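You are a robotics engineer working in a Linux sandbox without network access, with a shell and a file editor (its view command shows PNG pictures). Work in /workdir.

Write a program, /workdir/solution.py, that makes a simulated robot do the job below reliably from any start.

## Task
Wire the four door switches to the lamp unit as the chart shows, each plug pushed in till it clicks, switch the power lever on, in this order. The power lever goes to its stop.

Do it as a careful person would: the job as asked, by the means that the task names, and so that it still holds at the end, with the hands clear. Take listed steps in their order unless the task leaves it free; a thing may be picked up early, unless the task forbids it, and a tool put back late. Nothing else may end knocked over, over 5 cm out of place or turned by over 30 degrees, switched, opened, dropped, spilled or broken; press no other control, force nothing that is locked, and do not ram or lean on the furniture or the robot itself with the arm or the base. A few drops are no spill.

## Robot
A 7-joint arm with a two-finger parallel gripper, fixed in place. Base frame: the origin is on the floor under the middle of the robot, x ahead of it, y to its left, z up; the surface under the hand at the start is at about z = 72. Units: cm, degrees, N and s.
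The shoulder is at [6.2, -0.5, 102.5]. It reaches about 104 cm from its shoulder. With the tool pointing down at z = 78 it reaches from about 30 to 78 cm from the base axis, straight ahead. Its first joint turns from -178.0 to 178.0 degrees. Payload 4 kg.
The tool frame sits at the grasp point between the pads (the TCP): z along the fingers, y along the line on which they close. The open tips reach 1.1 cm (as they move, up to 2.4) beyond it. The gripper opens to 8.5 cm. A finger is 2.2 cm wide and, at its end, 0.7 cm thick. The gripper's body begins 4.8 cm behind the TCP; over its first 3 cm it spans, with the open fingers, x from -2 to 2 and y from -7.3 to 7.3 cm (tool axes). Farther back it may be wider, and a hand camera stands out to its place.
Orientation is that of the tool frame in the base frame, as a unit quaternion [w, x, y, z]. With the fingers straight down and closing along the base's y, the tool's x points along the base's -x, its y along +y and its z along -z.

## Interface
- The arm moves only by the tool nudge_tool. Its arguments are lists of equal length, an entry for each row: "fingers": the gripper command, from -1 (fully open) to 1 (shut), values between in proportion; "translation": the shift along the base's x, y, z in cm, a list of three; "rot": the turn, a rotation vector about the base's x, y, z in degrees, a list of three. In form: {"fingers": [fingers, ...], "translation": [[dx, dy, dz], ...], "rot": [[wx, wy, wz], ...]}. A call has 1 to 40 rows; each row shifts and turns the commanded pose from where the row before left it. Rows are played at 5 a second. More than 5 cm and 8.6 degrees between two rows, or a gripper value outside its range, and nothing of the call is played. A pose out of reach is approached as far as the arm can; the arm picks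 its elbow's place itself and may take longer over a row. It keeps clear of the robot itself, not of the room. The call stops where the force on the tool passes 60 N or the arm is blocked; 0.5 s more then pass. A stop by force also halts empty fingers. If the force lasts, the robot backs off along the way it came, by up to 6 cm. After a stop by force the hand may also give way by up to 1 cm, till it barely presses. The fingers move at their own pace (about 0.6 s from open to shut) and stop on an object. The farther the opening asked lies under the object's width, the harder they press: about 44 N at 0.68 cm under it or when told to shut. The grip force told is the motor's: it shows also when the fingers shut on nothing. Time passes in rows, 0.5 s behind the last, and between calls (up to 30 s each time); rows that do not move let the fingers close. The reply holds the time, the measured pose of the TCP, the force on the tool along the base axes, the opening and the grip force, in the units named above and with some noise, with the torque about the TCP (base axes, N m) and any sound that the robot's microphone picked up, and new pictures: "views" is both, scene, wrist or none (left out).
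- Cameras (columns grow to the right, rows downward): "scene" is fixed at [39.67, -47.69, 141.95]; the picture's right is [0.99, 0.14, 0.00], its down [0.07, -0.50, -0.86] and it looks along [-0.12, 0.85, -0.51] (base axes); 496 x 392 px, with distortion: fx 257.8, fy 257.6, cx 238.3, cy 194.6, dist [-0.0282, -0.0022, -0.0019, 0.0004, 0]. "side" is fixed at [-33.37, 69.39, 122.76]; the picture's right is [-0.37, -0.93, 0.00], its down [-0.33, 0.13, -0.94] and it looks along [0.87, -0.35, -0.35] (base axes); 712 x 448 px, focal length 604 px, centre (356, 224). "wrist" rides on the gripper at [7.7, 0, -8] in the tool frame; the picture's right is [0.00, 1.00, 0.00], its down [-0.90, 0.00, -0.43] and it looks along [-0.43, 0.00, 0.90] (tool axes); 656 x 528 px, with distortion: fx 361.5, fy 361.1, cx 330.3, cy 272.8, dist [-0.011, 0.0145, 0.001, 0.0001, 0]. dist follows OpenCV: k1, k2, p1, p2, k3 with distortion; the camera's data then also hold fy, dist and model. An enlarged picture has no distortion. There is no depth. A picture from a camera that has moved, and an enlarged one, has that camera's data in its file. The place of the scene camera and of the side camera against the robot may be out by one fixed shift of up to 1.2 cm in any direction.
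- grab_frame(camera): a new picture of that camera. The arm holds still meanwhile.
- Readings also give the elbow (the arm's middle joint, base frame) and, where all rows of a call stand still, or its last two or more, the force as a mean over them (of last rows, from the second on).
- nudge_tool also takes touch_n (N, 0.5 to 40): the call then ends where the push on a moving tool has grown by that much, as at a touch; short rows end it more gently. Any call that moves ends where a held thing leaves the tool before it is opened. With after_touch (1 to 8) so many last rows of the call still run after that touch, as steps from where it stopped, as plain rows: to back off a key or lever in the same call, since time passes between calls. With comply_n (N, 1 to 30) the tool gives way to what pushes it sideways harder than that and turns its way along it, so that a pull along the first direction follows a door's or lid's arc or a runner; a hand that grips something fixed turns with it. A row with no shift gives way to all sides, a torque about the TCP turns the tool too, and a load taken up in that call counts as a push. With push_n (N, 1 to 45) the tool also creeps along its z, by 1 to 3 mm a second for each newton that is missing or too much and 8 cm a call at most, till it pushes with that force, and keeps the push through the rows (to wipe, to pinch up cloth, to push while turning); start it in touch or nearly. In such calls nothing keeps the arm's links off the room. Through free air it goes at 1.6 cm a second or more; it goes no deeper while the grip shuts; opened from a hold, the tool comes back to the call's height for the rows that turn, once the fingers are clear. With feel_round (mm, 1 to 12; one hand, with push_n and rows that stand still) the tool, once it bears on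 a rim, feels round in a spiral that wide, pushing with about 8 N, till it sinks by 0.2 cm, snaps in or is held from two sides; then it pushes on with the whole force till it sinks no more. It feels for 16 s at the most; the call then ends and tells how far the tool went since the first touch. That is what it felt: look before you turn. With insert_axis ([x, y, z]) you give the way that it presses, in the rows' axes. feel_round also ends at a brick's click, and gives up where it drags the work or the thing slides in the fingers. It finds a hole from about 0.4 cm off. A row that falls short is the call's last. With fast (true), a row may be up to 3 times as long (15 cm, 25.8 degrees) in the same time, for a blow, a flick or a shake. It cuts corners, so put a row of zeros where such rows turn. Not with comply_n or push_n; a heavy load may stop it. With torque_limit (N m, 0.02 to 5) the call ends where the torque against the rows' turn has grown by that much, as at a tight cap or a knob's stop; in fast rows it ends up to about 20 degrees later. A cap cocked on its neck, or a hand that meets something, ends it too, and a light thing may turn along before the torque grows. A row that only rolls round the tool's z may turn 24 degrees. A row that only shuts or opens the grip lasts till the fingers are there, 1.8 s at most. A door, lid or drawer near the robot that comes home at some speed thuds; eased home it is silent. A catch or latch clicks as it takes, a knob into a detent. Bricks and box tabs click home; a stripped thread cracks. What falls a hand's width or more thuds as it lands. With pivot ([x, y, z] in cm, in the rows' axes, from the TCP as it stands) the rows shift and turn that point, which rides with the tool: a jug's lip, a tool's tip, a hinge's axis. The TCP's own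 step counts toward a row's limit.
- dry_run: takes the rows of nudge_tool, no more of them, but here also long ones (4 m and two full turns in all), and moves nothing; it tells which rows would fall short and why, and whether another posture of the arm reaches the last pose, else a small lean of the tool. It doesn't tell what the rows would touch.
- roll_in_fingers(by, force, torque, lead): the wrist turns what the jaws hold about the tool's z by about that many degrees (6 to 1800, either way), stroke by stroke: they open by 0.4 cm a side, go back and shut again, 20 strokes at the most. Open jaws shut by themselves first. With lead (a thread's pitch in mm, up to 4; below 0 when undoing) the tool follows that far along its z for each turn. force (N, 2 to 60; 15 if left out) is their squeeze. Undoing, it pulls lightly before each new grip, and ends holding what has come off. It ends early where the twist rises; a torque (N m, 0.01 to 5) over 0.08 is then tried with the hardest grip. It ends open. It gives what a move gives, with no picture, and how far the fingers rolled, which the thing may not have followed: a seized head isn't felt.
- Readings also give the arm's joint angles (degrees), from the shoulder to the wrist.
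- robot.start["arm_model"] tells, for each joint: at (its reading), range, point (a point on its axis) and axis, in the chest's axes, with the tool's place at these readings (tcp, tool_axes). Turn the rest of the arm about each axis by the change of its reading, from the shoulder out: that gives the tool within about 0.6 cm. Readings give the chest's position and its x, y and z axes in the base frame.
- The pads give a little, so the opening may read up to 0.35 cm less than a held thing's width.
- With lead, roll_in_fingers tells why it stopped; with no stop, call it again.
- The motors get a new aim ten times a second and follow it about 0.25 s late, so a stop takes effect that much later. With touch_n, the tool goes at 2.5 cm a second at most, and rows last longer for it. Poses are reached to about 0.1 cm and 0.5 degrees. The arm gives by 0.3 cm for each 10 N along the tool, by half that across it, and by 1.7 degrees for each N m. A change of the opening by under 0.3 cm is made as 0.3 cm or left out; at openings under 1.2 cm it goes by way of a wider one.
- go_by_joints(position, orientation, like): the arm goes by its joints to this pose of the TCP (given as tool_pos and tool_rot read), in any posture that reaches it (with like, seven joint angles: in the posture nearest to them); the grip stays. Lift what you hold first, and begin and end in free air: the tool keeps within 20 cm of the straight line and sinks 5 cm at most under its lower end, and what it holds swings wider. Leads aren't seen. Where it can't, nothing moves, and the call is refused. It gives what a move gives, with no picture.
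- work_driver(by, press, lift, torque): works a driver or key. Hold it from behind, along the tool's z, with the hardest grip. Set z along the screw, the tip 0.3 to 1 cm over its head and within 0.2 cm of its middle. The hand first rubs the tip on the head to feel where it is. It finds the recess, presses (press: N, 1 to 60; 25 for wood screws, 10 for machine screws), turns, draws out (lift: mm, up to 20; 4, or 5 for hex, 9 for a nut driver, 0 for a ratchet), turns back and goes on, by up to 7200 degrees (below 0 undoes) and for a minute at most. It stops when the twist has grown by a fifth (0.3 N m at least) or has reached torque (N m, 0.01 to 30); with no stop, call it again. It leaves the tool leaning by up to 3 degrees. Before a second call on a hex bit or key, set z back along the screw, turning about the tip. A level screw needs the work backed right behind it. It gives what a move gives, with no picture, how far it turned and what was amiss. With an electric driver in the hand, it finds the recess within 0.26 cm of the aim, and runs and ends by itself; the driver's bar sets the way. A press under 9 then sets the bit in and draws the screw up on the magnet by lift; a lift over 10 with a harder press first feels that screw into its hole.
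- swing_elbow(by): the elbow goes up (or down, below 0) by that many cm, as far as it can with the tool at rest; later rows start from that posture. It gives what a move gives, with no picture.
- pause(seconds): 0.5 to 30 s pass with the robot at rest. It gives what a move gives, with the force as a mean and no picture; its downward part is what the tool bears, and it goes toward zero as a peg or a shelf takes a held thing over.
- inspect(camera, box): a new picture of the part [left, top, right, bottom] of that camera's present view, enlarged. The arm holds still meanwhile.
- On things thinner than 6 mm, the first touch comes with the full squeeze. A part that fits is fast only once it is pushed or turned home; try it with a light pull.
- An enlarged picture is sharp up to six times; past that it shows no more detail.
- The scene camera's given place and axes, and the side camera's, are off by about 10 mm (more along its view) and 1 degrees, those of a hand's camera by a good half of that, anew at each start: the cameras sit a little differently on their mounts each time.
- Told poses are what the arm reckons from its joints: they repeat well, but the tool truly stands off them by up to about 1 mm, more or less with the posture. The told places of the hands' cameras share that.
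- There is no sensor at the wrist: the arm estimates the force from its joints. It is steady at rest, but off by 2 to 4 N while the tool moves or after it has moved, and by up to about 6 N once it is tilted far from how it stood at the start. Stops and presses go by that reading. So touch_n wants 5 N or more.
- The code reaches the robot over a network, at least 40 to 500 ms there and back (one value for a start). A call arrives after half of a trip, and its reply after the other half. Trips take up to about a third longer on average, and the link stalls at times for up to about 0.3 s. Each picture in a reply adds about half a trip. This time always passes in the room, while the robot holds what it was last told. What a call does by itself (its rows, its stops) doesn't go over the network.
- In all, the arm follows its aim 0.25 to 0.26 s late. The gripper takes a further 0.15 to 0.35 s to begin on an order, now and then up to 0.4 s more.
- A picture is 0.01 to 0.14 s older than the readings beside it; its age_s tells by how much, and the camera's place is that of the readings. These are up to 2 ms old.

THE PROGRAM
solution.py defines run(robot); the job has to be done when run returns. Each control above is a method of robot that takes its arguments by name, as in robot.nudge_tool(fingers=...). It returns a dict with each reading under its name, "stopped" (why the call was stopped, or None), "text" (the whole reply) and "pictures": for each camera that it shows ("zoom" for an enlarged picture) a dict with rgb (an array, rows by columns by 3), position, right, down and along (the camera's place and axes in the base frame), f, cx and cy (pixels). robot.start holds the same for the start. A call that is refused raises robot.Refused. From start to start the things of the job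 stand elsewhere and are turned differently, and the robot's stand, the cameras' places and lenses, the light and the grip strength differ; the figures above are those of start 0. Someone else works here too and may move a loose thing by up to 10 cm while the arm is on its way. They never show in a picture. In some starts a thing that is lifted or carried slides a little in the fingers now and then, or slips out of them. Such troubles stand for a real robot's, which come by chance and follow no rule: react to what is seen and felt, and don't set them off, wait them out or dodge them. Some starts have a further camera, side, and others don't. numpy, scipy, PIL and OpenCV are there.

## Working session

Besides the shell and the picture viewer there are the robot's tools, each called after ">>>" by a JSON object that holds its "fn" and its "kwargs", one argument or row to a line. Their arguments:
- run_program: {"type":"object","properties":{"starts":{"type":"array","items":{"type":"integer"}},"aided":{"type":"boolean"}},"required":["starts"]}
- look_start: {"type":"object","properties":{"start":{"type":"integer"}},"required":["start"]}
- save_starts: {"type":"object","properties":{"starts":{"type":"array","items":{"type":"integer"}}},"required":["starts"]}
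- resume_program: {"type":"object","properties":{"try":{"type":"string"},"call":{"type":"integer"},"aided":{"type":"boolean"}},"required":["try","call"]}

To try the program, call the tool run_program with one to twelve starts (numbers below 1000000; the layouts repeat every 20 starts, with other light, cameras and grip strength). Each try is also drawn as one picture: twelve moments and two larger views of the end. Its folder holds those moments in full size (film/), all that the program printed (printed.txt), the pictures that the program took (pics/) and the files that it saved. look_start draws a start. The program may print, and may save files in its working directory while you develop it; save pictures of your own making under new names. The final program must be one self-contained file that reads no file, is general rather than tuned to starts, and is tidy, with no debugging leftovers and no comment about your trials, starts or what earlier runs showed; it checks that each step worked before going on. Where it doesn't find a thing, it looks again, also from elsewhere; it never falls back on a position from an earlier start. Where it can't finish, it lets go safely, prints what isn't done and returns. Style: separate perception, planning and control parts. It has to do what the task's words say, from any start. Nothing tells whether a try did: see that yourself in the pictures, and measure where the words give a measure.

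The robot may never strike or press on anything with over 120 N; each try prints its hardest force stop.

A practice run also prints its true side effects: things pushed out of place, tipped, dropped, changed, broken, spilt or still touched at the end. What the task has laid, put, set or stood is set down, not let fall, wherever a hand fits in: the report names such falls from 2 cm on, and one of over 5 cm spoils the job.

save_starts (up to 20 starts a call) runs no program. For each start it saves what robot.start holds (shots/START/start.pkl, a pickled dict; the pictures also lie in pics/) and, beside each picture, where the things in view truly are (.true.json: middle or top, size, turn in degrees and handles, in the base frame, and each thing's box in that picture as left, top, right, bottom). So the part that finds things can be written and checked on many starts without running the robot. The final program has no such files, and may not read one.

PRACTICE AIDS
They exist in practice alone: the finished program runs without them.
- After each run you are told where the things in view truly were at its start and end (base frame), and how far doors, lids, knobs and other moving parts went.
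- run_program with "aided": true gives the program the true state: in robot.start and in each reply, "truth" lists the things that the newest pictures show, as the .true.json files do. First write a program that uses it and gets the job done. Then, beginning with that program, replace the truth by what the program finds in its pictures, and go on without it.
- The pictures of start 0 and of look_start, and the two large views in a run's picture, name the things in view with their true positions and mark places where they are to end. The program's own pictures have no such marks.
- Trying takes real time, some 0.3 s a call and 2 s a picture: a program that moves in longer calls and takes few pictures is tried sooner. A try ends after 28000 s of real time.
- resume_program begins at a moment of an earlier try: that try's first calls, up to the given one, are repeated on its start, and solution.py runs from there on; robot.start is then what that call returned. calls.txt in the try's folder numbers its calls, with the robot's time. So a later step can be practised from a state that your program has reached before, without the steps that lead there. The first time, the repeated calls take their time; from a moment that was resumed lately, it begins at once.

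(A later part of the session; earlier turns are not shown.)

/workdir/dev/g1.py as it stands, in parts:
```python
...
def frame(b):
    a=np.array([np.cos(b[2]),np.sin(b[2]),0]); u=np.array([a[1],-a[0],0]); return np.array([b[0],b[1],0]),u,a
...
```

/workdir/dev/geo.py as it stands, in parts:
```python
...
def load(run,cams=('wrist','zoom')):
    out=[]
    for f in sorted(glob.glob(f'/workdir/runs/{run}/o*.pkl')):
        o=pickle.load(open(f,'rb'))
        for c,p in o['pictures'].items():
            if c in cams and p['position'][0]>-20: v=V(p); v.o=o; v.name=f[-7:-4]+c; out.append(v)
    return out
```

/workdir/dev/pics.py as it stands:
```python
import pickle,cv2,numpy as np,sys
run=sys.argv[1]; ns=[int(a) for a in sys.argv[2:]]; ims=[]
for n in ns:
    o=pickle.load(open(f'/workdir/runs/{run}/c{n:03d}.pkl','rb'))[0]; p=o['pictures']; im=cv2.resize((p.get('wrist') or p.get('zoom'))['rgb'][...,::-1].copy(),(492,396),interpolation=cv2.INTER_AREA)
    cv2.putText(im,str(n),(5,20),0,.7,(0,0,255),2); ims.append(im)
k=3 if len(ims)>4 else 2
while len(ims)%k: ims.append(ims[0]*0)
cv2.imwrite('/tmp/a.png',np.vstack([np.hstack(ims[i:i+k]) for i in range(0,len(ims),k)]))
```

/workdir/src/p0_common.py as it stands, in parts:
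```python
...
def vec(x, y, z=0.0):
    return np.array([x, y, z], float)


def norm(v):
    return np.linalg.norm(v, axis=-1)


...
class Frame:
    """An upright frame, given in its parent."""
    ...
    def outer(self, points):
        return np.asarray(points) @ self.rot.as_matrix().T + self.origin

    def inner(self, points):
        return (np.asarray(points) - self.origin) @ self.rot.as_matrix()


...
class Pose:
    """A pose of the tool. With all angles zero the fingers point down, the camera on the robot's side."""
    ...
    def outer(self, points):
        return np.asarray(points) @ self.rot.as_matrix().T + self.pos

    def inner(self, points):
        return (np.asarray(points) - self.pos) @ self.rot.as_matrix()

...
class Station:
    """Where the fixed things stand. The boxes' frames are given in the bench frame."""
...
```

View /tmp/a.png

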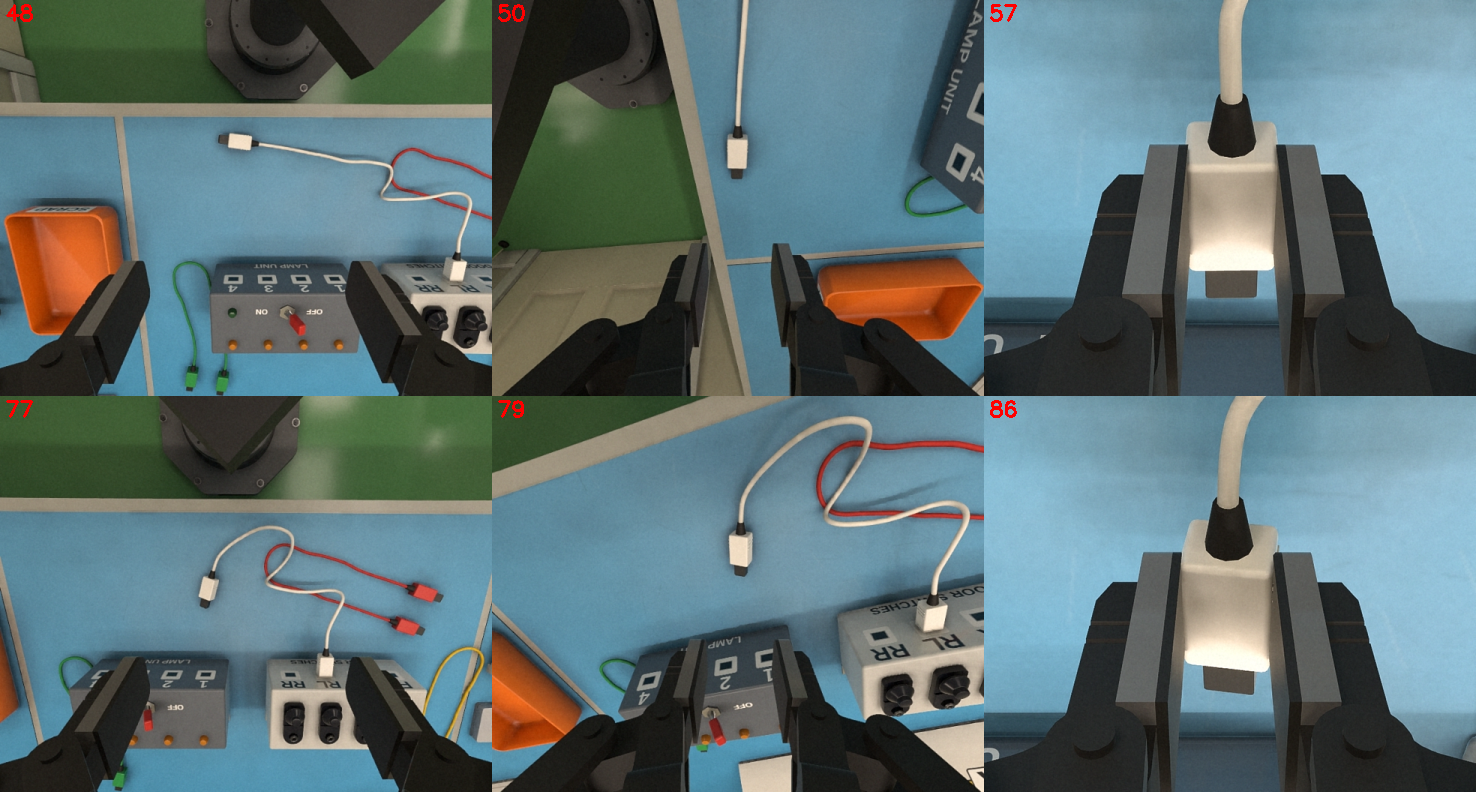

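```bash
cd /workdir; for r in 014_start26 014_start21; do python3 -c "
import pickle;print('grip',pickle.load(open('runs/$r/c040.pkl','rb'))[2]['grasp_force'])"; grep -B1 "touch_n': 38" runs/$r/log.txt | grep -v "^--" | sed -E "s/ t[0-9.]+ nudge[0-9]+//; s/ q[-0-9 ]+/ /; s/\{[^}]*\}//; s/: the force.*//; s/'stops so far[^']*'//; s/y-?0 //; s/r-?0 //; s/w1.6[0-9]*//" | cut -c1-90 | paste - - | tr -s ' ' | cut -c1-170; done; grep -h "stopped in row" runs/012_start26/log.txt | head -1 | cut -c130-; python3 - <<'E'
import pickle,glob
for f in sorted(glob.glob('/workdir/runs/013_start26/c011.pkl')):
    print(pickle.load(open(f,'rb'))[1][-420:])
E
```

```text
grip 42.4
 45 [-19.94 -2.68 6.22] p9.9 F[-1 -2 1] ['stopped in row 12	 46 [-19.98 -1.67 6.21] p7.7 r-1 F[-1 -3 2] ['heard: snap', 'stopped in row 24
 62 [-5.96 -2.69 6.25] p9.8 F[-1 -1 2] ['stopped in row 13	 63 [-5.93 -1.74 6.19] p8.0 F[-1 -4 2] ['heard: snap', 'stopped in row 23
 81 [ 6.07 -2.8 6.27] p9.7 F[ 0 -2 -1] ['stopped in row 13	 82 [ 6.04 -1.85 6.28] p8.0 F[-1 -4 3] ['heard: snap', 'stopped in row 22
 178 [ 2.03 -2.52 6.24] p9.7 F[ 2 0 -1] ['stopped in row 15	 179 [ 2.03 -1.84 6.23] p8.1 F[ 0 -4 1] ['heard: snap', 'stopped in row 20
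 211 [-15.96 -2.47 6.3 ] p9.5 F[ 1 0 -1] ['stopped in row 15	 212 [-15.97 -1.82 6.31] p7.9 F[ 1 -5 0] ['heard: snap', 'stopped in row 20
 231 [-27.93 -2.46 6.24] p9.6 F[1 1 0] ['stopped in row 16	 232 [-27.97 -1.86 6.26] p8.4 r-1 F[ 2 -5 0] ['heard: snap', 'stopped in row 20
 252 [-1.95 -2.58 6.32] p9.4 F[ 1 -2 1] ['stopped in row 13	 253 [-1.95 -1.59 6.27] p7.3 F[ 0 -3 0] ['heard: snap', 'stopped in row 23
grip 27.6
 43 [-20.09 -2.47 6.23] p10.0 F[-3 -3 -2] ['stopped in row 16	 44 [-20.1 -1.4 6.09] p7.2 F[-3 -4 1] ['heard: snap', 'stopped in row 24
 62 [-6.1 -2.1 7.02] p1.0 F[ 0 -11 1] ['the tool went since the first touch: [0.7	 63 [-6.09 -1.13 6.7 ] p-2.6 F[ 0 -6 1] ['stopped in row 24
 68 [-6.11 -2.2 6.27] p10.0 F[-1 -3 0] ['stopped in row 16	 69 [-6.11 -1.4 6.16] p7.2 F[ 0 -4 1] ['stopped in row 24
 91 [-6.02 -2.01 7.19] y1 p1.1 r2 F[ 0 -11 -1] ['the tool went since the first touch	 92 [-6.05 -1.08 7.06] p-1.2 r2 F[ 1 -7 -1] ['stopped in row 21
 96 [-6.11 -1.95 6.75] p9.8 r1 F[-3 -5 1] 	 97 [-6.09 -1.35 6.85] p6.3 F[ 0 -7 2] ['stopped in row 21
 119 [-6.15 -2. 7.13] p1.1 r-1 F[ 1 -12 -1] ['the tool went since the first touch:	 120 [-6.18 -1.11 7.03] p-1.3 r-1 F[ 1 -9 0] ['stopped in row 21
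 125 [-6.11 -2. 6.72] p10.0 F[ 0 -4 -1] ['stopped in row 17	 126 [-6.11 -1.37 6.82] p6.3 F[ 0 -7 2] ['stopped in row 23
 149 [-6.23 -2.01 7.18] y-1 p1.0 r-2 F[ 0 -12 0] ['the tool went since the first to	 150 [-6.24 -1.11 7.08] y-1 p-1.5 r-2 F[-1 -8 2] ['stopped in row 20
 155 [-6. -2.13 6.76] p9.9 F[ 1 -3 1] ['stopped in row 17	 156 [-6.08 -1.38 6.92] p6.8 F[ 1 -6 1] ['stopped in row 23
 205 [-6.03 -2.08 7.02] y1 p1.1 r1 F[ 0 -11 0] ['the tool went since the first touc	 206 [-6.05 -1.11 6.89] p-1.5 r1 F[-1 -6 0] ['stopped in row 23
 212 [-6.11 -1.98 6.57] p9.9 F[-2 -5 0] 	 213 [-6.11 -1.35 6.69] p6.2 F[ 0 -7 2] ['stopped in row 22
 235 [-6.01 -2.95 6.64] p9.9 F[ 0 -4 0] ['stopped in row 11	 236 [-6.07 -1.37 6.74] p7.0 r1 F[ -8 -38 10] ['heard: snap']
 256 [ 5.92 -3.39 6.29] p24.7 F[2 2 0] ['stopped in row 12	 257 [ 5.89 -2.46 6.25] p22.0 F[ 0 -4 2] ['heard: snap', 'stopped in row 24
 273 [-24.09 -2.7 6.22] p10.1 F[ 0 0 -1] ['stopped in row 13	 274 [-24.12 -1.82 6.2 ] p6.0 F[ 8 -30 10] ['heard: snap']
 292 [ 1.91 -2.85 6.28] p10.0 F[-3 -2 1] ['stopped in row 11	 293 [ 1.89 -1.62 6.24] p5.9 F[ 7 -35 11] ['heard: snap']
 338 [-16.12 -2.68 6.55] p9.8 F[ 0 -2 -1] [, 'stopped in row 15	 339 [-16.11 -1.84 6.64] p5.7 F[ 6 -31 10] ['heard: snap', ]
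row 13: the force on the tool changed by as much as was asked; the commanded pose now lies on the r']
2
grasp_force: 41.5
joint angles: [-2.5, 59.5, -11.0, 128.9, -88.2, 42.7, -72.6]
elbow: [42.11, -2.12, 124.01]
joints allow a turn about the tool's z of: [100.0, -360.0]
chest position: [-0.0, 0.01, 102.48]
chest axes: [[1.0, 0.0, 0.0], [0.0, 1.0, 0.0], [0.0, 0.0, 1.0]]
stopped in row 10: the force on the tool changed by as much as was asked; the commanded pose now lies on the row's line, as far along as the tool got
```

```bash
cd /workdir; cat > dev/kin.py <<'E'
from lib import *
import re
class Kin:
    def __init__(s,m): s.at=np.array(m['at']); s.p=np.array(m['point']); s.a=np.array(m['axis']); s.a/=norm(s.a)[:,None]; s.tcp=np.array(m['tcp']); s.R=np.array(m['tool_axes']).T
    def fk(s,q):
        R=np.eye(3); t=np.zeros(3); P=[];A=[]
        for i in range(7):
            P.append(R@s.p[i]+t); A.append(R@s.a[i]); Ri=Rot.from_rotvec(s.a[i]*np.radians(q[i]-s.at[i])).as_matrix()
            t=t+R@(s.p[i]-Ri@s.p[i]); R=R@Ri
        x=R@s.tcp+t; P=np.array(P);A=np.array(A)
        return x+[0,0,102.5],R@s.R,np.vstack([np.cross(A,x-P).T,A.T]),P+[0,0,102.5]
    def solve(s,q,x,R,W=np.ones(7),it=8):
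        q=np.array(q,float)
        for _ in range(it):
            y,Q,J,_=s.fk(q); e=np.r_[x-y,Rot.from_matrix(R@Q.T).as_rotvec()]
            q+=np.degrees(W*(J.T@np.linalg.solve((J*W)@J.T+1e-6*np.eye(6),e)))
        return q
K=Kin(pickle.load(open('/workdir/shots/1/start.pkl','rb'))['arm_model'])
def logq(run):
    out=[]
    for l in open(f'/workdir/runs/{run}/log.txt'):
        m=re.match(r"  (\d+) t([\d.]+) (\D+)(\d+) \[(.*?)\] y(\S+) p(\S+) r(\S+) .* q([-\d ]+)",l)
        if m: out.append((int(m[1]),m[3],int(m[4]),Pose(np.array(m[5].split(),float),float(m[6]),float(m[7]),float(m[8])),np.array(m[9].split(),float)))
    return out
def station(run,n):
    st=pickle.load(open(f'/workdir/runs/{run}/c{n:03d}.pkl','rb'))[3]; return Station(Frame(*st['frame']),{k:Frame(*v) for k,v in st['boxes'].items()},st['edge'],st['mount'])
def follow(st,q,a,b,W=np.ones(7),n=12):
    for u in np.linspace(0,1,n+1):
        p=Pose(a.pos+u*(b.pos-a.pos),a.yaw+u*(b.yaw-a.yaw),a.pitch+u*(b.pitch-a.pitch),a.roll+u*(b.roll-a.roll))
        q=K.solve(q,st.frame.outer(p.pos),(st.frame.rot*p.rot).as_matrix(),W,3)
    return q
if __name__=='__main__':
    st=station('014_start21',31); L=logq('014_start21')
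    for (a,b) in zip(L,L[1:]):
        if b[0] in (6,11,13,22,24,26,30,32,34,35,46,47,49,51,52,58): print(b[0],b[2],b[4].astype(int),np.round(follow(st,a[4],a[3],b[3])-b[4]).astype(int))
    for pose in (Pose(vec(-5,-15,2.7),0,10),Pose(vec(-5,-10,5.5),0,10),Pose(vec(-6,-1.8,6.2),0,10),Pose(vec(5,-15,2.7),-110,10),Pose(vec(12,18,2.7),0,10)):
        q=follow(st,L[21][4],L[21][3],pose,n=30); print(pose.pos,pose.yaw)
        x,R=st.frame.outer(pose.pos),(st.frame.rot*pose.rot).as_matrix()
        while q[2]<-8:
            n=np.linalg.svd(K.fk(q)[2])[2][-1]; q=K.solve(q+4*n*np.sign(n[2]),x,R)
        for k in range(41):
            if k%8==0: print('   ',q.astype(int),'elbow z',round(K.fk(q)[3][3][2]),st.frame.inner(K.fk(q)[3][3]).astype(int))
            n=np.linalg.svd(K.fk(q)[2])[2][-1]; q=K.solve(q-4*n*np.sign(n[2]),x,R)
E
cd dev; python3 kin.py
```

```text
6 7 [   6   30  -52  116 -141  -40  -36] [ 0  0  0  0  0 -1  0]
11 13 [   4   44  -63  100 -136  -64    4] [  7  -7  15   0 -12   6  10]
13 6 [  40   23  -20  135 -116    7  -37] [ 4 -1  4  0  3  1 -4]
22 8 [  49   38  -51   86 -158  -76  -57] [-1  0 -1  0  0  0  0]
24 9 [   0   29  -54  101 -157  -73  -17] [ 0  0 -1  0  0 -1  0]
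26 12 [  65   57  -44   41 -148  -93  -47] [0 0 1 0 0 0 0]
30 7 [   0   29  -55  101 -157  -73  -17] [-1  1 -2  0  1 -1 -1]
32 19 [  27   25  -16  114 -159  -49 -136] [ 0  0 -1  0  0  0  0]
34 3 [  30   32  -13  118 -154  -38 -142] [-1  0  0  0 -1  0  0]
35 5 [  32   38   -9  120 -151  -31 -146] [0 0 0 0 0 0 0]
46 5 [  40   40  -48  100 -137  -53  -61] [ 0  0 -1  0  0  0 -1]
47 8 [  -3   32  -61  101 -154  -75  -21] [ 0  0 -1  0  1  0  0]
49 15 [  22   20  -29  126 -150  -43 -124] [0 0 0 0 0 0 0]
51 3 [  29   28  -21  130 -140  -31 -136] [ 0  0  0  0  0  0 -1]
52 5 [  34   35  -14  132 -129  -23 -147] [ 1  0  2  0 -2  1  1]
58 12 [  78   38   35  123  -56   24 -134] [ 0  0  0  0  1  0 -1]
[ -5.  -15.    2.7] 0
    [  75   38   29  142 -115   18  -73] elbow z 135 [-13 -22  63]
    [  66   36   16  142 -133   11  -55] elbow z 136 [ -9 -22  64]
    [  60   35    8  142 -155    8  -33] elbow z 137 [ -6 -21  64]
    [  56   35    3  142 -177    7  -11] elbow z 137 [ -5 -21  64]
    [  52   35   -1  142 -199    8   10] elbow z 137 [ -3 -21  64]
    [  47   36   -8  141 -221   10   32] elbow z 136 [ -1 -20  64]
[ -5.  -10.    5.5] 0
    [  46   32   -7  132 -137   -7  -49] elbow z 138 [ -1 -23  66]
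    [  39   33  -17  132 -116  -12  -69] elbow z 138 [  2 -22  65]
    [  26   37  -36  131 -103  -23  -82] elbow z 136 [  7 -21  63]
    [ 13  47 -56 131 -95 -39 -88] elbow z 131 [ 15 -19  59]
    [  6  61 -74 131 -91 -60 -91] elbow z 123 [ 22 -17  50]
    [  5  78 -89 131 -88 -82 -92] elbow z 112 [ 26 -14  39]
[-6.  -1.8  6.2] 0
    [  46   36   -7  116 -160  -18  -25] elbow z 137 [ -1 -21  64]
    [  37   37  -20  116 -140  -21  -44] elbow z 136 [  2 -20  63]
    [  27   41  -36  116 -122  -29  -60] elbow z 134 [  8 -19  61]
    [  17   50  -54  115 -108  -43  -71] elbow z 130 [ 14 -17  57]
    [ 10  63 -72 115 -97 -61 -77] elbow z 122 [ 21 -15  49]
    [  8  78 -88 115 -89 -82 -79] elbow z 111 [ 24 -13  39]
[  5.  -15.    2.7] -110
    [  45   37    2  129 -152  -17 -134] elbow z 136 [  0 -20  63]
    [  35   38  -10  129 -133  -22 -153] elbow z 136 [  4 -20  63]
    [  22   41  -28  128 -118  -32 -168] elbow z 134 [ 10 -20  62]
    [  10   49  -47  128 -108  -46 -178] elbow z 130 [ 17 -20  58]
    [   1   62  -66  128 -101  -65 -184] elbow z 123 [ 25 -19  50]
    [  -2   77  -82  128  -96  -86 -188] elbow z 112 [ 30 -18  39]
[12.  18.   2.7] 0
    [  28   57   -7   71 -173  -41    8] elbow z 125 [  9 -11  52]
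    [  20   60  -24   71 -152  -43   -5] elbow z 124 [ 14 -12  51]
    [  13   65  -42   70 -131  -50  -17] elbow z 120 [ 19 -13  48]
    [   7   73  -61   70 -112  -61  -25] elbow z 115 [ 24 -14  43]
    [  4  83 -81  70 -94 -75 -29] elbow z 108 [ 27 -14  35]
    [   4   94 -100   70  -77  -89  -29] elbow z 100 [ 27 -14  27]
```

```bash
cd /workdir; grep -n "heard: pop\|thud" runs/014_start21/log.txt | cut -c1-150 | head -5; grep -n "^= " runs/014_start21/log.txt | sed -n '/plug_in True/p' | cut -c1-30 | tr '\n' ' '; python3 - <<'E'
import pickle,glob
last=None
for f in sorted(glob.glob('/workdir/runs/014_start21/c*.pkl')):
    o=pickle.load(open(f,'rb'))[0]; z=sorted((t['name'][0],round(t['centre'][2])) for t in o['truth'] if t['name'].endswith(' plug') and t['name'][0] in 'wr')
    if z!=last and int(f[-7:-4])>236: print(f[-7:-4],z)
    last=z
E
python3 dev/pics.py 014_start21 300 314 325 334
```

```text
414:  252 t745.6 nudge13 [  6.05 -10.44   5.67] y-0 p25.3 r0 F[-1  0 -1] w1.6 q-19 79 -86 145 112 76 94 {'touch_n': 14} ['heard: pop']
531:  321 t943.1 nudge9 [-10.74 -14.71   2.94] y63 p-0.4 r0 F[0 0 2] w0.32 q16 87 -92 128 86 90 144  ['heard: pop', 'stops so far: 1, the hardest at 6
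62:= plug_in True | true w[-20 387:= plug_in True | true w[-2 425:= plug_in True | true r[-2 455:= plug_in True | true r[-2 487:= plug_in True | true y[-2 565:= plug_in True | true y[-1 253 [('r', 73), ('r', 76), ('w', 73), ('w', 76)]
270 [('r', 76), ('r', 76), ('w', 73), ('w', 76)]
325 [('r', 73), ('r', 76), ('w', 73), ('w', 76)]
```

View /tmp/a.png

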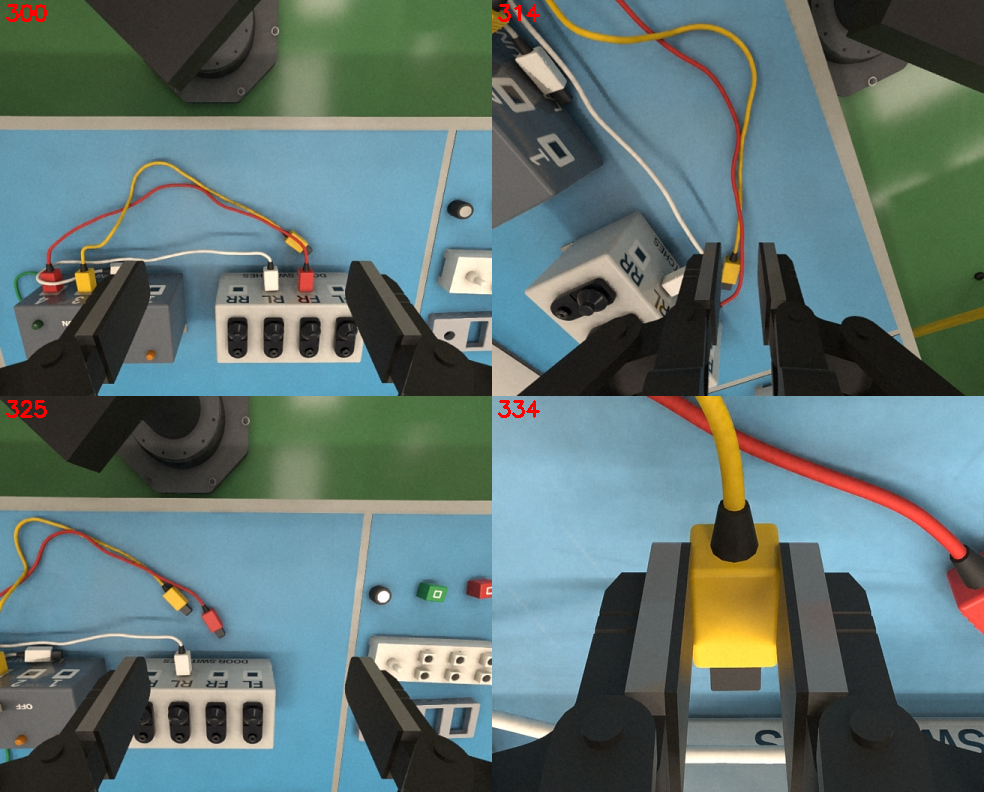

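```bash
cd /workdir; wc -l src/*.py dev/*.py; cat dev/build.sh; cat src/p0_common.py src/p1_view.py
```

```text
   193 src/p0_common.py
   139 src/p1_view.py
   220 src/p2_station.py
   291 src/p3_leads.py
   308 src/p4_plan.py
   146 src/p5_arm.py
   309 src/p6_job.py
    74 dev/debug.py
    24 dev/e1.py
    50 dev/g1.py
    13 dev/g2.py
    22 dev/geo.py
    86 dev/head.py
    43 dev/kin.py
    31 dev/lib.py
    14 dev/mont.py
     8 dev/pics.py
    10 dev/show.py
    13 dev/t1.py
    18 dev/t2.py
    12 dev/t3.py
    17 dev/t4.py
    28 dev/t5.py
    23 dev/t6.py
    15 dev/t7.py
    22 dev/truth.py
  2129 total
#!/bin/bash
cd /workdir; cat src/p*.py > solution.py; [ "$1" = final ] || cat dev/debug.py >> solution.py; [ -f "dev/$1.py" ] && cat dev/$1.py >> solution.py; python3 -c "import ast;ast.parse(open('solution.py').read())"; wc -l solution.py
"""Wire four door switches to a lamp unit as the chart shows, then switch the power on.

Lengths are in cm, angles in degrees, forces in N. The work is done in the bench frame: its
origin is on the table under the middle of the lamp unit's front, x to the right, y away from
the robot, z up. A yaw is counted from +y, anticlockwise.
"""
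from dataclasses import dataclass, field, replace
from functools import cached_property
from itertools import combinations, product

import cv2
import numpy as np
from scipy.ndimage import map_coordinates
from scipy.optimize import least_squares, linear_sum_assignment
from scipy.spatial.transform import Rotation as Rot

# ======================================================================================
# The parts' sizes, and geometry
# ======================================================================================

COLOURS = ("white", "red", "yellow", "green")
TABLE_Z = 72.0                              # rough height of the table in the base frame

BOX_SIZE = (16.8, 8.0, 7.2)                 # both boxes: width, depth, height
SOCKET_X = np.array([-6.0, -2.0, 2.0, 6.0])
SOCKET_Z = 4.2
LAMP_ROW = (6.5, 7.6)                       # y and z of the four lamps on the lamp unit
SWITCH_ROW = (4.2, 8.0)                     # y and z of the four switches on the door box
LEVER_PIVOT = np.array([0.0, 2.33, 7.4])
FITTINGS_TOP = 10.3                         # top of the lever and of the plungers

BODY = (1.6, 2.6, 1.3)                      # a plug's body: width, length, height
NOSE = (1.0, 1.2, 0.76)
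BOOT_LENGTH = 1.1
NOSE_TIP = BODY[1] / 2 + NOSE[1]            # from the middle of the body
BOOT_END = BODY[1] / 2 + BOOT_LENGTH
CORD_LENGTH = 36.0                          # between the boots
CORD_RADIUS = 0.22

CAMERA_PLACE = np.array([7.7, 0.0, -8.05])  # in the tool frame
CAMERA_AXIS = np.array([-0.429, 0.0, 0.9033])
SHOULDER = np.array([6.0, 0.0, 102.5])      # in the base frame
TOOL_LENGTH = 31.0                          # from the wrist's centre to the TCP

UP = np.array([0.0, 0.0, 1.0])
FLAT = np.array([1.0, 1.0, 0.0])
FINGERS_DOWN = Rot.from_euler("ZY", [90, 180], degrees=True)


class GiveUp(Exception):
    """The job cannot go on."""


def vec(x, y, z=0.0):
    return np.array([x, y, z], float)


def norm(v):
    return np.linalg.norm(v, axis=-1)


def wrap(angle):
    return (angle + 180.0) % 360.0 - 180.0


def ahead(yaw):
    a = np.radians(yaw)
    return np.stack([-np.sin(a), np.cos(a), 0.0 * a], -1)


def yaw_of(direction):
    direction = np.asarray(direction)
    return np.degrees(np.arctan2(-direction[..., 0], direction[..., 1]))


def ramp(value, zero, one):
    return np.clip((value - zero) / (one - zero), 0.0, 1.0)


def attitude(yaw=0.0, pitch=0.0, roll=0.0):
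    """Turn about z, then lean about the thing's own y (roll) and x (pitch, nose up)."""
    return Rot.from_euler("ZYX", [yaw, roll, pitch], degrees=True)


def corners(low, high):
    return np.array(list(product(*zip(low, high))), float)


@dataclass(frozen=True)
class Frame:
    """An upright frame, given in its parent."""
    origin: np.ndarray
    yaw: float

    @cached_property
    def rot(self):
        return attitude(self.yaw)

    def outer(self, points):
        return np.asarray(points) @ self.rot.as_matrix().T + self.origin

    def inner(self, points):
        return (np.asarray(points) - self.origin) @ self.rot.as_matrix()


@dataclass(frozen=True)
class Pose:
    """A pose of the tool. With all angles zero the fingers point down, the camera on the robot's side."""
    pos: np.ndarray
    yaw: float = 0.0
    pitch: float = 0.0
    roll: float = 0.0

    @cached_property
    def rot(self):
        return attitude(self.yaw, self.pitch, self.roll) * FINGERS_DOWN

    def outer(self, points):
        return np.asarray(points) @ self.rot.as_matrix().T + self.pos

    def inner(self, points):
        return (np.asarray(points) - self.pos) @ self.rot.as_matrix()

    def moved(self, shift):
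        return replace(self, pos=self.pos + shift)

    def at_height(self, z):
        return replace(self, pos=vec(self.pos[0], self.pos[1], z))


@dataclass(frozen=True)
class Plug:
    """A plug's pose: the middle of its body, and the way its nose points."""
    pos: np.ndarray
    yaw: float = 0.0
    pitch: float = 0.0
    roll: float = 0.0
    match: float = 0.0

    @cached_property
    def axes(self):
        return attitude(self.yaw, self.pitch, self.roll).as_matrix()

    def along(self, distance):
        return self.pos + np.multiply.outer(distance, self.axes[:, 1])

    @property
    def on_side(self):
        return abs(self.roll) > 45


def fingertip_reach(opening):
    """How far the fingertips stand beyond the TCP."""
    return 2.44 - 1.34 * (max(opening - 0.8, 0.0) / 7.7) ** 2


def finger_outline(opening):
    """One finger and its linkage as rows of (half-width in x, inner y, outer y, z), from the tip back."""
    y, tip = opening / 2, fingertip_reach(opening)
    return np.array([(1.1, y, y + 0.7, tip), (1.1, y, y + 1.4, tip - 1.8), (1.35, y, y + 1.6, tip - 3.7),
                     (1.95, y, y + 3.0, tip - 4.5), (1.95, y, y + 3.3, tip - 5.4),
                     (2.0, 0.0, 6.6 + opening / 12, -6.6), (2.0, 0.0, 6.6 + opening / 12, -7.8)])


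@dataclass
class Station:
    """Where the fixed things stand. The boxes' frames are given in the bench frame."""
    frame: Frame
    boxes: dict = field(default_factory=dict)
    edge: float = 0.0                       # y of the table's front edge
    mount: np.ndarray = field(default_factory=lambda: np.zeros(6))   # the hand camera's mounting error

    def socket(self, box, index):
        return self.boxes[box].outer(vec(SOCKET_X[index], 0.0, SOCKET_Z))

    def solids(self):
        """The boxes and their fittings as (low, high) corners."""
        width, depth, height = BOX_SIZE
        solids = []
        for name, box in self.boxes.items():
            half = 2.2 if name == "lamp" else 7.2
            for low, high in (((-width / 2, 0, 0), (width / 2, depth, height)),
                              ((-half, 1.4, height), (half, 4.4, FITTINGS_TOP))):
                points = box.outer(corners(low, high))
                solids.append((points.min(0), points.max(0)))
        return solids

    def row_span(self):
        """The x of the left and of the right end of the two boxes together."""
        xs = [box.origin[0] for box in self.boxes.values()]
        return min(xs) - BOX_SIZE[0] / 2, max(xs) + BOX_SIZE[0] / 2


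# ======================================================================================
# Perception: pictures
# ======================================================================================

def colour_maps(rgb):
    """How much each pixel looks like the table, like each lead, orange or black (0 to 1), and how light it is."""
    image = cv2.GaussianBlur(rgb.astype(np.float32) / 255.0, (0, 0), 0.7)
    hue, sat, val = cv2.split(cv2.cvtColor(image, cv2.COLOR_RGB2HSV))

    def hue_near(middle, half, soft):
        return ramp(np.abs(wrap(hue - middle)), half + soft, half)

    blue = (np.abs(hue - 202) < 14) & (sat > 0.33) & (val > 0.35)
    val = val / (np.median(val[blue]) if blue.mean() > 0.02 else 0.7)
    lit = ramp(val, 0.12, 0.22)
    return {
        "light": val,
        "table": hue_near(202, 14, 8) * ramp(sat, 0.24, 0.34) * ramp(val, 0.3, 0.45),
        "red": hue_near(356, 15, 6) * ramp(sat, 0.25, 0.45) * lit,
        "orange": hue_near(26, 9, 4) * ramp(sat, 0.45, 0.6) * lit,
        "yellow": hue_near(52, 15, 5) * ramp(sat, 0.33, 0.55) * lit,
        "green": hue_near(135, 28, 14) * ramp(sat, 0.25, 0.42) * lit,
        "white": ramp(sat, 0.36, 0.22) * ramp(val, 0.55, 0.8),
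        "black": ramp(val, 0.75, 0.55) * np.maximum(ramp(sat, 0.45, 0.3), ramp(val, 0.3, 0.2)),
    }


@dataclass(frozen=True)
class Shot:
    """A picture of the hand camera as it came, with the hand's place in the base frame."""
    picture: dict
    tool_pos: np.ndarray
    tool_rot: Rot
    opening: float


class View:
    """A shot with its camera placed in the bench frame."""

    def __init__(self, shot, station):
        self.shot, self.station = shot, station
        picture = shot.picture
        self.rgb = picture["rgb"]
        self.size = np.array(self.rgb.shape[1::-1])
        told = Rot.from_matrix(np.array([picture["right"], picture["down"], picture["along"]], float).T)
        self.pos = station.frame.inner(np.asarray(picture["position"]) + told.apply(station.mount[:3]))
        self.axes = (station.frame.rot.inv() * told * Rot.from_rotvec(station.mount[3:])).as_matrix()
        self.focal = np.array([picture["f"], picture.get("fy", picture["f"])], float)
        self.centre = np.array([picture["cx"], picture["cy"]], float)
        self.dist = np.array(picture.get("dist", np.zeros(5)), float)

    @cached_property
    def maps(self):
        return colour_maps(self.rgb)

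    @cached_property
    def grey(self):
        return cv2.cvtColor(self.rgb, cv2.COLOR_RGB2GRAY).astype(np.float32)

    def project(self, points):
        local = (np.asarray(points) - self.pos) @ self.axes
        depth = np.maximum(local[..., 2], 0.3)
        x, y = local[..., 0] / depth, local[..., 1] / depth
        k1, k2, p1, p2, _ = self.dist
        near = x * x + y * y < 2.5
        r2 = (x * x + y * y) * near
        gain = 1 + r2 * (k1 + r2 * k2)
        bent = np.stack([x * gain + near * (2 * p1 * x * y + p2 * (r2 + 2 * x * x)),
                         y * gain + near * (2 * p2 * x * y + p1 * (r2 + 2 * y * y))], -1)
        return bent * self.focal + self.centre

    def scale(self, point):
        """Pixels to a cm at that point."""
        return self.focal[0] / max((point - self.pos) @ self.axes[:, 2], 0.3)

    def sample(self, image, points):
        """The image's values at a grid of points in space; zero outside of the picture."""
        pixels = self.project(points).astype(np.float32)
        return cv2.remap(image, pixels[..., 0], pixels[..., 1], cv2.INTER_LINEAR)

    def paint(self, mask, points):
        hull = cv2.convexHull(np.clip(self.project(points), -2e4, 2e4).round().astype(np.int32))
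        cv2.fillConvexPoly(mask, hull, 1)

    @cached_property
    def fingers(self):
        """Mask of the pixels that the hand itself covers."""
        mask = np.zeros(self.rgb.shape[:2], np.uint8)
        outline = finger_outline(self.shot.opening)
        for side, pair in product((-1, 1), zip(outline[:-1], outline[1:])):
            local = np.concatenate([corners((-x, side * inner, z), (x, side * outer, z))
                                    for x, inner, outer, z in pair])
            self.paint(mask, self.station.frame.inner(self.shot.tool_pos + self.shot.tool_rot.apply(local)))
        return mask

    @cached_property
    def clear(self):
        """1 where neither the hand nor a box is in the picture, else 0."""
        mask = cv2.dilate(self.fingers, np.ones((21, 21), np.uint8))
        for low, high in self.station.solids():
            self.paint(mask, corners(low, high))
        return (1 - mask).astype(np.float32)


class Sheet:
    """A grid of points on a plane, to lay pictures out on."""

    def __init__(self, origin, across, upward, span_u, span_v, step):
        self.step = step
        self.low = np.array([span_u[0], span_v[0]], float)
        u, v = np.meshgrid(np.arange(*span_u, step), np.arange(*span_v, step))
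        self.points = origin + u[..., None] * across + v[..., None] * upward

    @classmethod
    def level(cls, span_x, span_y, z, step):
        return cls(vec(0, 0, z), vec(1, 0), vec(0, 1), span_x, span_y, step)

    @classmethod
    def front(cls, box, span_x, span_z, step):
        return cls(box.origin, box.rot.apply([1, 0, 0]), UP, span_x, span_z, step)

    def place(self, cells):
        """The plane's own coordinates of (column, row) pairs."""
        return self.low + np.asarray(cells) * self.step

    def read(self, image, places, outside=0.0):
        cells = (np.asarray(places)[..., :2] - self.low) / self.step
        return map_coordinates(image, [cells[..., 1], cells[..., 0]], order=1, cval=outside)

    def disc(self, diameter):
        size = int(diameter / self.step) // 2 * 2 + 1
        return cv2.getStructuringElement(cv2.MORPH_ELLIPSE, (size, size))

    def blobs(self, mask, smallest, largest):
        _, _, stats, middles = cv2.connectedComponentsWithStats(mask.astype(np.uint8))
        areas = stats[1:, cv2.CC_STAT_AREA] * self.step ** 2
        return self.place(middles[1:][(areas >= smallest) & (areas <= largest)])
```

```bash
cd /workdir; cat src/p2_station.py
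```

```text
# ======================================================================================
# Perception: the bench, the boxes and the chart
# ======================================================================================

def find_bench(shots):
    """A frame on the table's front edge, straight in front of the robot; None if no edge shows."""
    base = Station(Frame(vec(0, 0, TABLE_Z), 0.0))
    sheet = Sheet.level((-110, 110), (-110, 110), 0.0, 0.5)
    for shot in shots:
        view = View(shot, base)
        blue = (view.sample(view.maps["table"], sheet.points) > 0.5).astype(np.uint8)
        blue = cv2.morphologyEx(blue, cv2.MORPH_OPEN, sheet.disc(2.5))
        seen = cv2.erode((view.sample(view.grey, sheet.points) > 0).astype(np.uint8), sheet.disc(3.0))
        border = cv2.morphologyEx(blue, cv2.MORPH_GRADIENT, sheet.disc(1.0)) & blue & seen
        points = sheet.points[border > 0]
        if len(points) < 200:
            continue
        yaws = np.arange(-180.0, 180.0, 0.5)
        depths = points @ ahead(yaws).T
        edges = np.percentile(depths, 0.5, axis=0)
        on_edge = (depths < edges + 0.8).sum(0) * (edges > 10)
        best = on_edge.argmax()
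        if on_edge[best] > 30:
            return Frame(ahead(yaws[best]) * edges[best] + TABLE_Z * UP, yaws[best])
    return None


def row_of_four(places):
    """The middle and the yaw of four places that stand in a row as the sockets do, or None."""
    best, found = 0.9, None
    for first, last in combinations(sorted(places, key=lambda p: p[0]), 2):
        length = norm(last - first)
        if abs(length - np.ptp(SOCKET_X)) > 1.2 or abs(last[1] - first[1]) > 0.5 * length:
            continue
        wanted = np.linspace(first, last, 4)
        miss = norm(wanted[:, None] - places[None]).min(1).max()
        if miss < best:
            across = last - first
            best, found = miss, (wanted.mean(0), np.degrees(np.arctan2(across[1], across[0])))
    return found


def find_boxes(view):
    """Rough frames of the boxes in view: the lamp unit by its lamps, the door box by its switches."""
    boxes = {}
    for name, mark, (y, z), width, area in (("lamp", "orange", LAMP_ROW, 0.3, (0.25, 2.5)),
                                            ("door", "black", SWITCH_ROW, 1.3, (6.0, 18.0))):
        sheet = Sheet.level((-60, 60), (-10, 60), z, 0.12)
        mask = (view.sample(view.maps[mark] * view.clear, sheet.points) > 0.5).astype(np.uint8)
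        if name == "door":
            mask = cv2.morphologyEx(mask, cv2.MORPH_CLOSE, sheet.disc(0.4))
        row = row_of_four(sheet.blobs(cv2.morphologyEx(mask, cv2.MORPH_OPEN, sheet.disc(width)), *area))
        if row is not None:
            boxes[name] = Frame(vec(*row[0]) - y * ahead(row[1]), row[1])
    return boxes


def hole_contrast(sheet, light):
    """How much darker than its frame a socket's hole would be at each cell."""
    def mean(width, height):
        return cv2.blur(light, (int(width / sheet.step) | 1, int(height / sheet.step) | 1))

    return (mean(2.1, 1.9) * 3.99 - mean(1.4, 1.2) * 1.68) / 2.31 - mean(0.9, 0.7)


def hole_middle(sheet, light, rough):
    """The middle of the dark hole near that place on the sheet, or None."""
    for _ in range(3):
        offset = np.abs(sheet.place(np.stack(np.indices(light.shape)[::-1], -1)) - rough)
        core = (offset < (0.35, 0.28)).all(-1)
        window = (offset < (0.8, 0.68)).all(-1)
        rim = (offset < (1.0, 0.9)).all(-1) & ~window
        if not core.any() or light[rim].min() <= 0:
            return None
        dark, bright = np.median(light[core]), np.median(light[rim])
        if bright < 1.2 * dark:
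            return None
        weight = ramp(light, 0.35 * dark + 0.65 * bright, 0.65 * dark + 0.35 * bright) * window
        rows, columns = np.indices(light.shape)
        rough = sheet.place([np.average(columns, weights=weight), np.average(rows, weights=weight)])
    return rough if 0.6 < weight.sum() * sheet.step ** 2 < 1.6 else None


def find_sockets(view, box, slack):
    """Where the box's sockets show, on the front that its frame gives: {index: point}."""
    sheet = Sheet.front(box, (-9 - slack, 9 + slack), (SOCKET_Z - 2 - slack, SOCKET_Z + 2 + slack), 0.05)
    light = view.sample(view.grey * (1 - view.fingers), sheet.points)
    seen = cv2.erode((light > 0).astype(np.uint8), sheet.disc(2.4))
    contrast = hole_contrast(sheet, np.log(light + 10)) * seen
    eased = cv2.dilate(contrast, sheet.disc(0.5))
    steps = np.arange(-slack, slack, 0.1)
    shifts = np.stack(np.meshgrid(steps, steps), -1).reshape(-1, 1, 2)
    places = np.stack([SOCKET_X, np.full(4, SOCKET_Z)], -1) + shifts
    best = places[(sheet.read(eased, places) + 0.1 * sheet.read(contrast, places)).sum(1).argmax()]
    holes = {index: hole_middle(sheet, light, place) for index, place in enumerate(best)}
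    return {index: box.outer(vec(hole[0], 0, hole[1])) for index, hole in holes.items() if hole is not None}


def centred_on_lamp(station):
    """The same station with the bench frame moved to the lamp unit."""
    lamp = station.boxes["lamp"]
    boxes = {name: Frame(lamp.inner(box.origin), box.yaw - lamp.yaw) for name, box in station.boxes.items()}
    frame = Frame(station.frame.outer(lamp.origin), station.frame.yaw + lamp.yaw)
    return Station(frame, boxes, lamp.inner(vec(0, station.edge))[1], station.mount)


def adjust(station, sightings):
    """Fit the boxes' frames, the table's height and the camera's mount to sightings of the sockets."""
    def varied(change):
        boxes = {name: Frame(box.origin + vec(x, y, change[6]), box.yaw + yaw)
                 for (name, box), (x, y, yaw) in zip(station.boxes.items(), change[7:].reshape(-1, 3))}
        return replace(station, boxes=boxes, mount=station.mount + change[:6])

    def misses(change):
        trial, rows = varied(change), []
        for shot, name, pixels in sightings:
            view = View(shot, trial)
            points = {index: trial.socket(name, index) for index in pixels}
            rows += [(view.project(points[i]) - pixels[i]) / view.scale(points[i]) for i in pixels]
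        return np.concatenate(rows)

    def with_priors(change):
        mount = (station.mount + change[:6]) / [0.6, 0.6, 0.6, 0.012, 0.012, 0.012]
        return np.concatenate([misses(change), 0.02 * mount, 0.02 * change[6:7], 0.001 * change[7:]])

    change = np.zeros(7 + 3 * len(station.boxes))
    for softness in (0.3, 0.04):
        change = least_squares(with_priors, change, loss="cauchy", f_scale=softness, x_scale="jac").x
    return centred_on_lamp(varied(change)), np.percentile(np.abs(misses(change)), 80)


def calibrate(station, shots):
    """Refine the station from shots of the sockets, two frontal ones first; also tells the misfit in cm."""
    for batch, slack in ((shots[:2], 1.9), (shots, 1.0), (shots, 0.3)):
        sightings = []
        for view, name in product([View(shot, station) for shot in batch], station.boxes):
            holes = find_sockets(view, station.boxes[name], slack)
            if len(holes) >= (2 if slack < 1.5 else 4):
                sightings.append((view.shot, name, {index: view.project(point) for index, point in holes.items()}))
        if not sightings:
            return station, np.inf
        station, misfit = adjust(station, sightings)
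    enough = all(sum(name == box for _, name, _ in sightings) >= 3 for box in station.boxes)
    return station, misfit if enough else np.inf


def glyph(ink):
    """The writing in a patch (positive where inked), cut out and brought to a standard size."""
    ink = ramp(ink, *np.percentile(ink, (30, 97)) + (0, 1e-3)).astype(np.float32)
    _, labels, stats, _ = cv2.connectedComponentsWithStats((ink > 0.5).astype(np.uint8))
    tall = np.flatnonzero(stats[1:, cv2.CC_STAT_HEIGHT] > 0.3 * ink.shape[0]) + 1
    if not len(tall):
        return np.zeros(32 * 32)
    rows, columns = np.nonzero(np.isin(labels, tall))
    cut = cv2.resize(ink[rows.min():rows.max() + 1, columns.min():columns.max() + 1], (32, 32))
    cut = cv2.GaussianBlur(cut, (0, 0), 1.0).ravel()
    cut -= cut.mean()
    return cut / (norm(cut) + 1e-6)


def socket_labels(view, name):
    """The writing over each of a box's sockets."""
    labels = []
    for x in SOCKET_X:
        sheet = Sheet.front(view.station.boxes[name], (x - 1.6, x + 1.6), (5.35, 7.05), 0.04)
        light = view.sample(view.grey, sheet.points)[::-1]
        labels.append(glyph(light if name == "lamp" else -light))
    return np.array(labels)


def chart_bar(mask, sheet):
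    """The left and the right end of the longest level bar in a mask, or None."""
    mask = cv2.morphologyEx((mask > 0.5).astype(np.uint8), cv2.MORPH_OPEN, sheet.disc(0.6))
    count, labels = cv2.connectedComponents(mask)
    longest, ends = 10.0, None
    for label in range(1, count):
        places = sheet.place(np.argwhere(labels == label)[:, ::-1])
        if np.ptp(places[:, 0]) > longest:
            slope, height = np.polyfit(places[:, 0], places[:, 1], 1)
            if abs(slope) < 0.5 and np.std(places[:, 1] - slope * places[:, 0]) < 0.8:
                xs = np.array([places[:, 0].min(), places[:, 0].max()])
                longest, ends = np.ptp(xs), np.stack([xs, height + slope * xs], -1)
    return ends


def chart_rows(light, sheet, bars, colours, labels):
    """Read the cells at both ends of the bars, given the rows' colours from the top down."""
    on_chart = [(end, row) for row, colour in enumerate(colours) if colour in bars for end in (0, 1)]
    on_sheet = np.concatenate([bars[colour] for colour in colours if colour in bars])
    to_sheet, _ = cv2.findHomography(np.float32(on_chart), np.float32(on_sheet))
    if to_sheet is None:
        return 0.0, None
    wiring, worst = {colour: {} for colour in colours}, 1.0
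    for name, middle in (("door", -0.172), ("lamp", 1.172)):
        written = []
        for row in range(4):
            cell = np.stack(np.meshgrid(middle + np.linspace(-0.14, 0.14, 80), row + np.linspace(-0.34, 0.34, 44)), -1)
            written.append(glyph(-sheet.read(light, cv2.perspectiveTransform(cell, to_sheet))))
        likeness = np.array(written) @ labels[name].T
        _, sockets = linear_sum_assignment(-likeness)
        worst = min(worst, likeness[range(4), sockets].min())
        for colour, index in zip(colours, sockets):
            wiring[colour][name] = int(index)
    return worst, wiring


def read_chart(view, labels):
    """The wiring as {colour: {box: socket index}}, or None if the chart does not read clearly."""
    sheet = Sheet(vec(0, 27, 0), vec(1, 0), vec(0, 0.45, 0.89), (-55, 32), (0, 40), 0.08)
    bars = {colour: chart_bar(view.sample(view.maps[colour], sheet.points), sheet)
            for colour in COLOURS if colour != "white"}
    if any(bar is None for bar in bars.values()):
        return None
    order = sorted(bars, key=lambda colour: -bars[colour][:, 1].mean())
    light = view.sample(view.grey, sheet.points)
    readings = [chart_rows(light, sheet, bars, order[:row] + ["white"] + order[row:], labels) for row in range(4)]
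    likeness, wiring = max(readings, key=lambda reading: reading[0])
    return wiring if likeness > 0.6 else None
```

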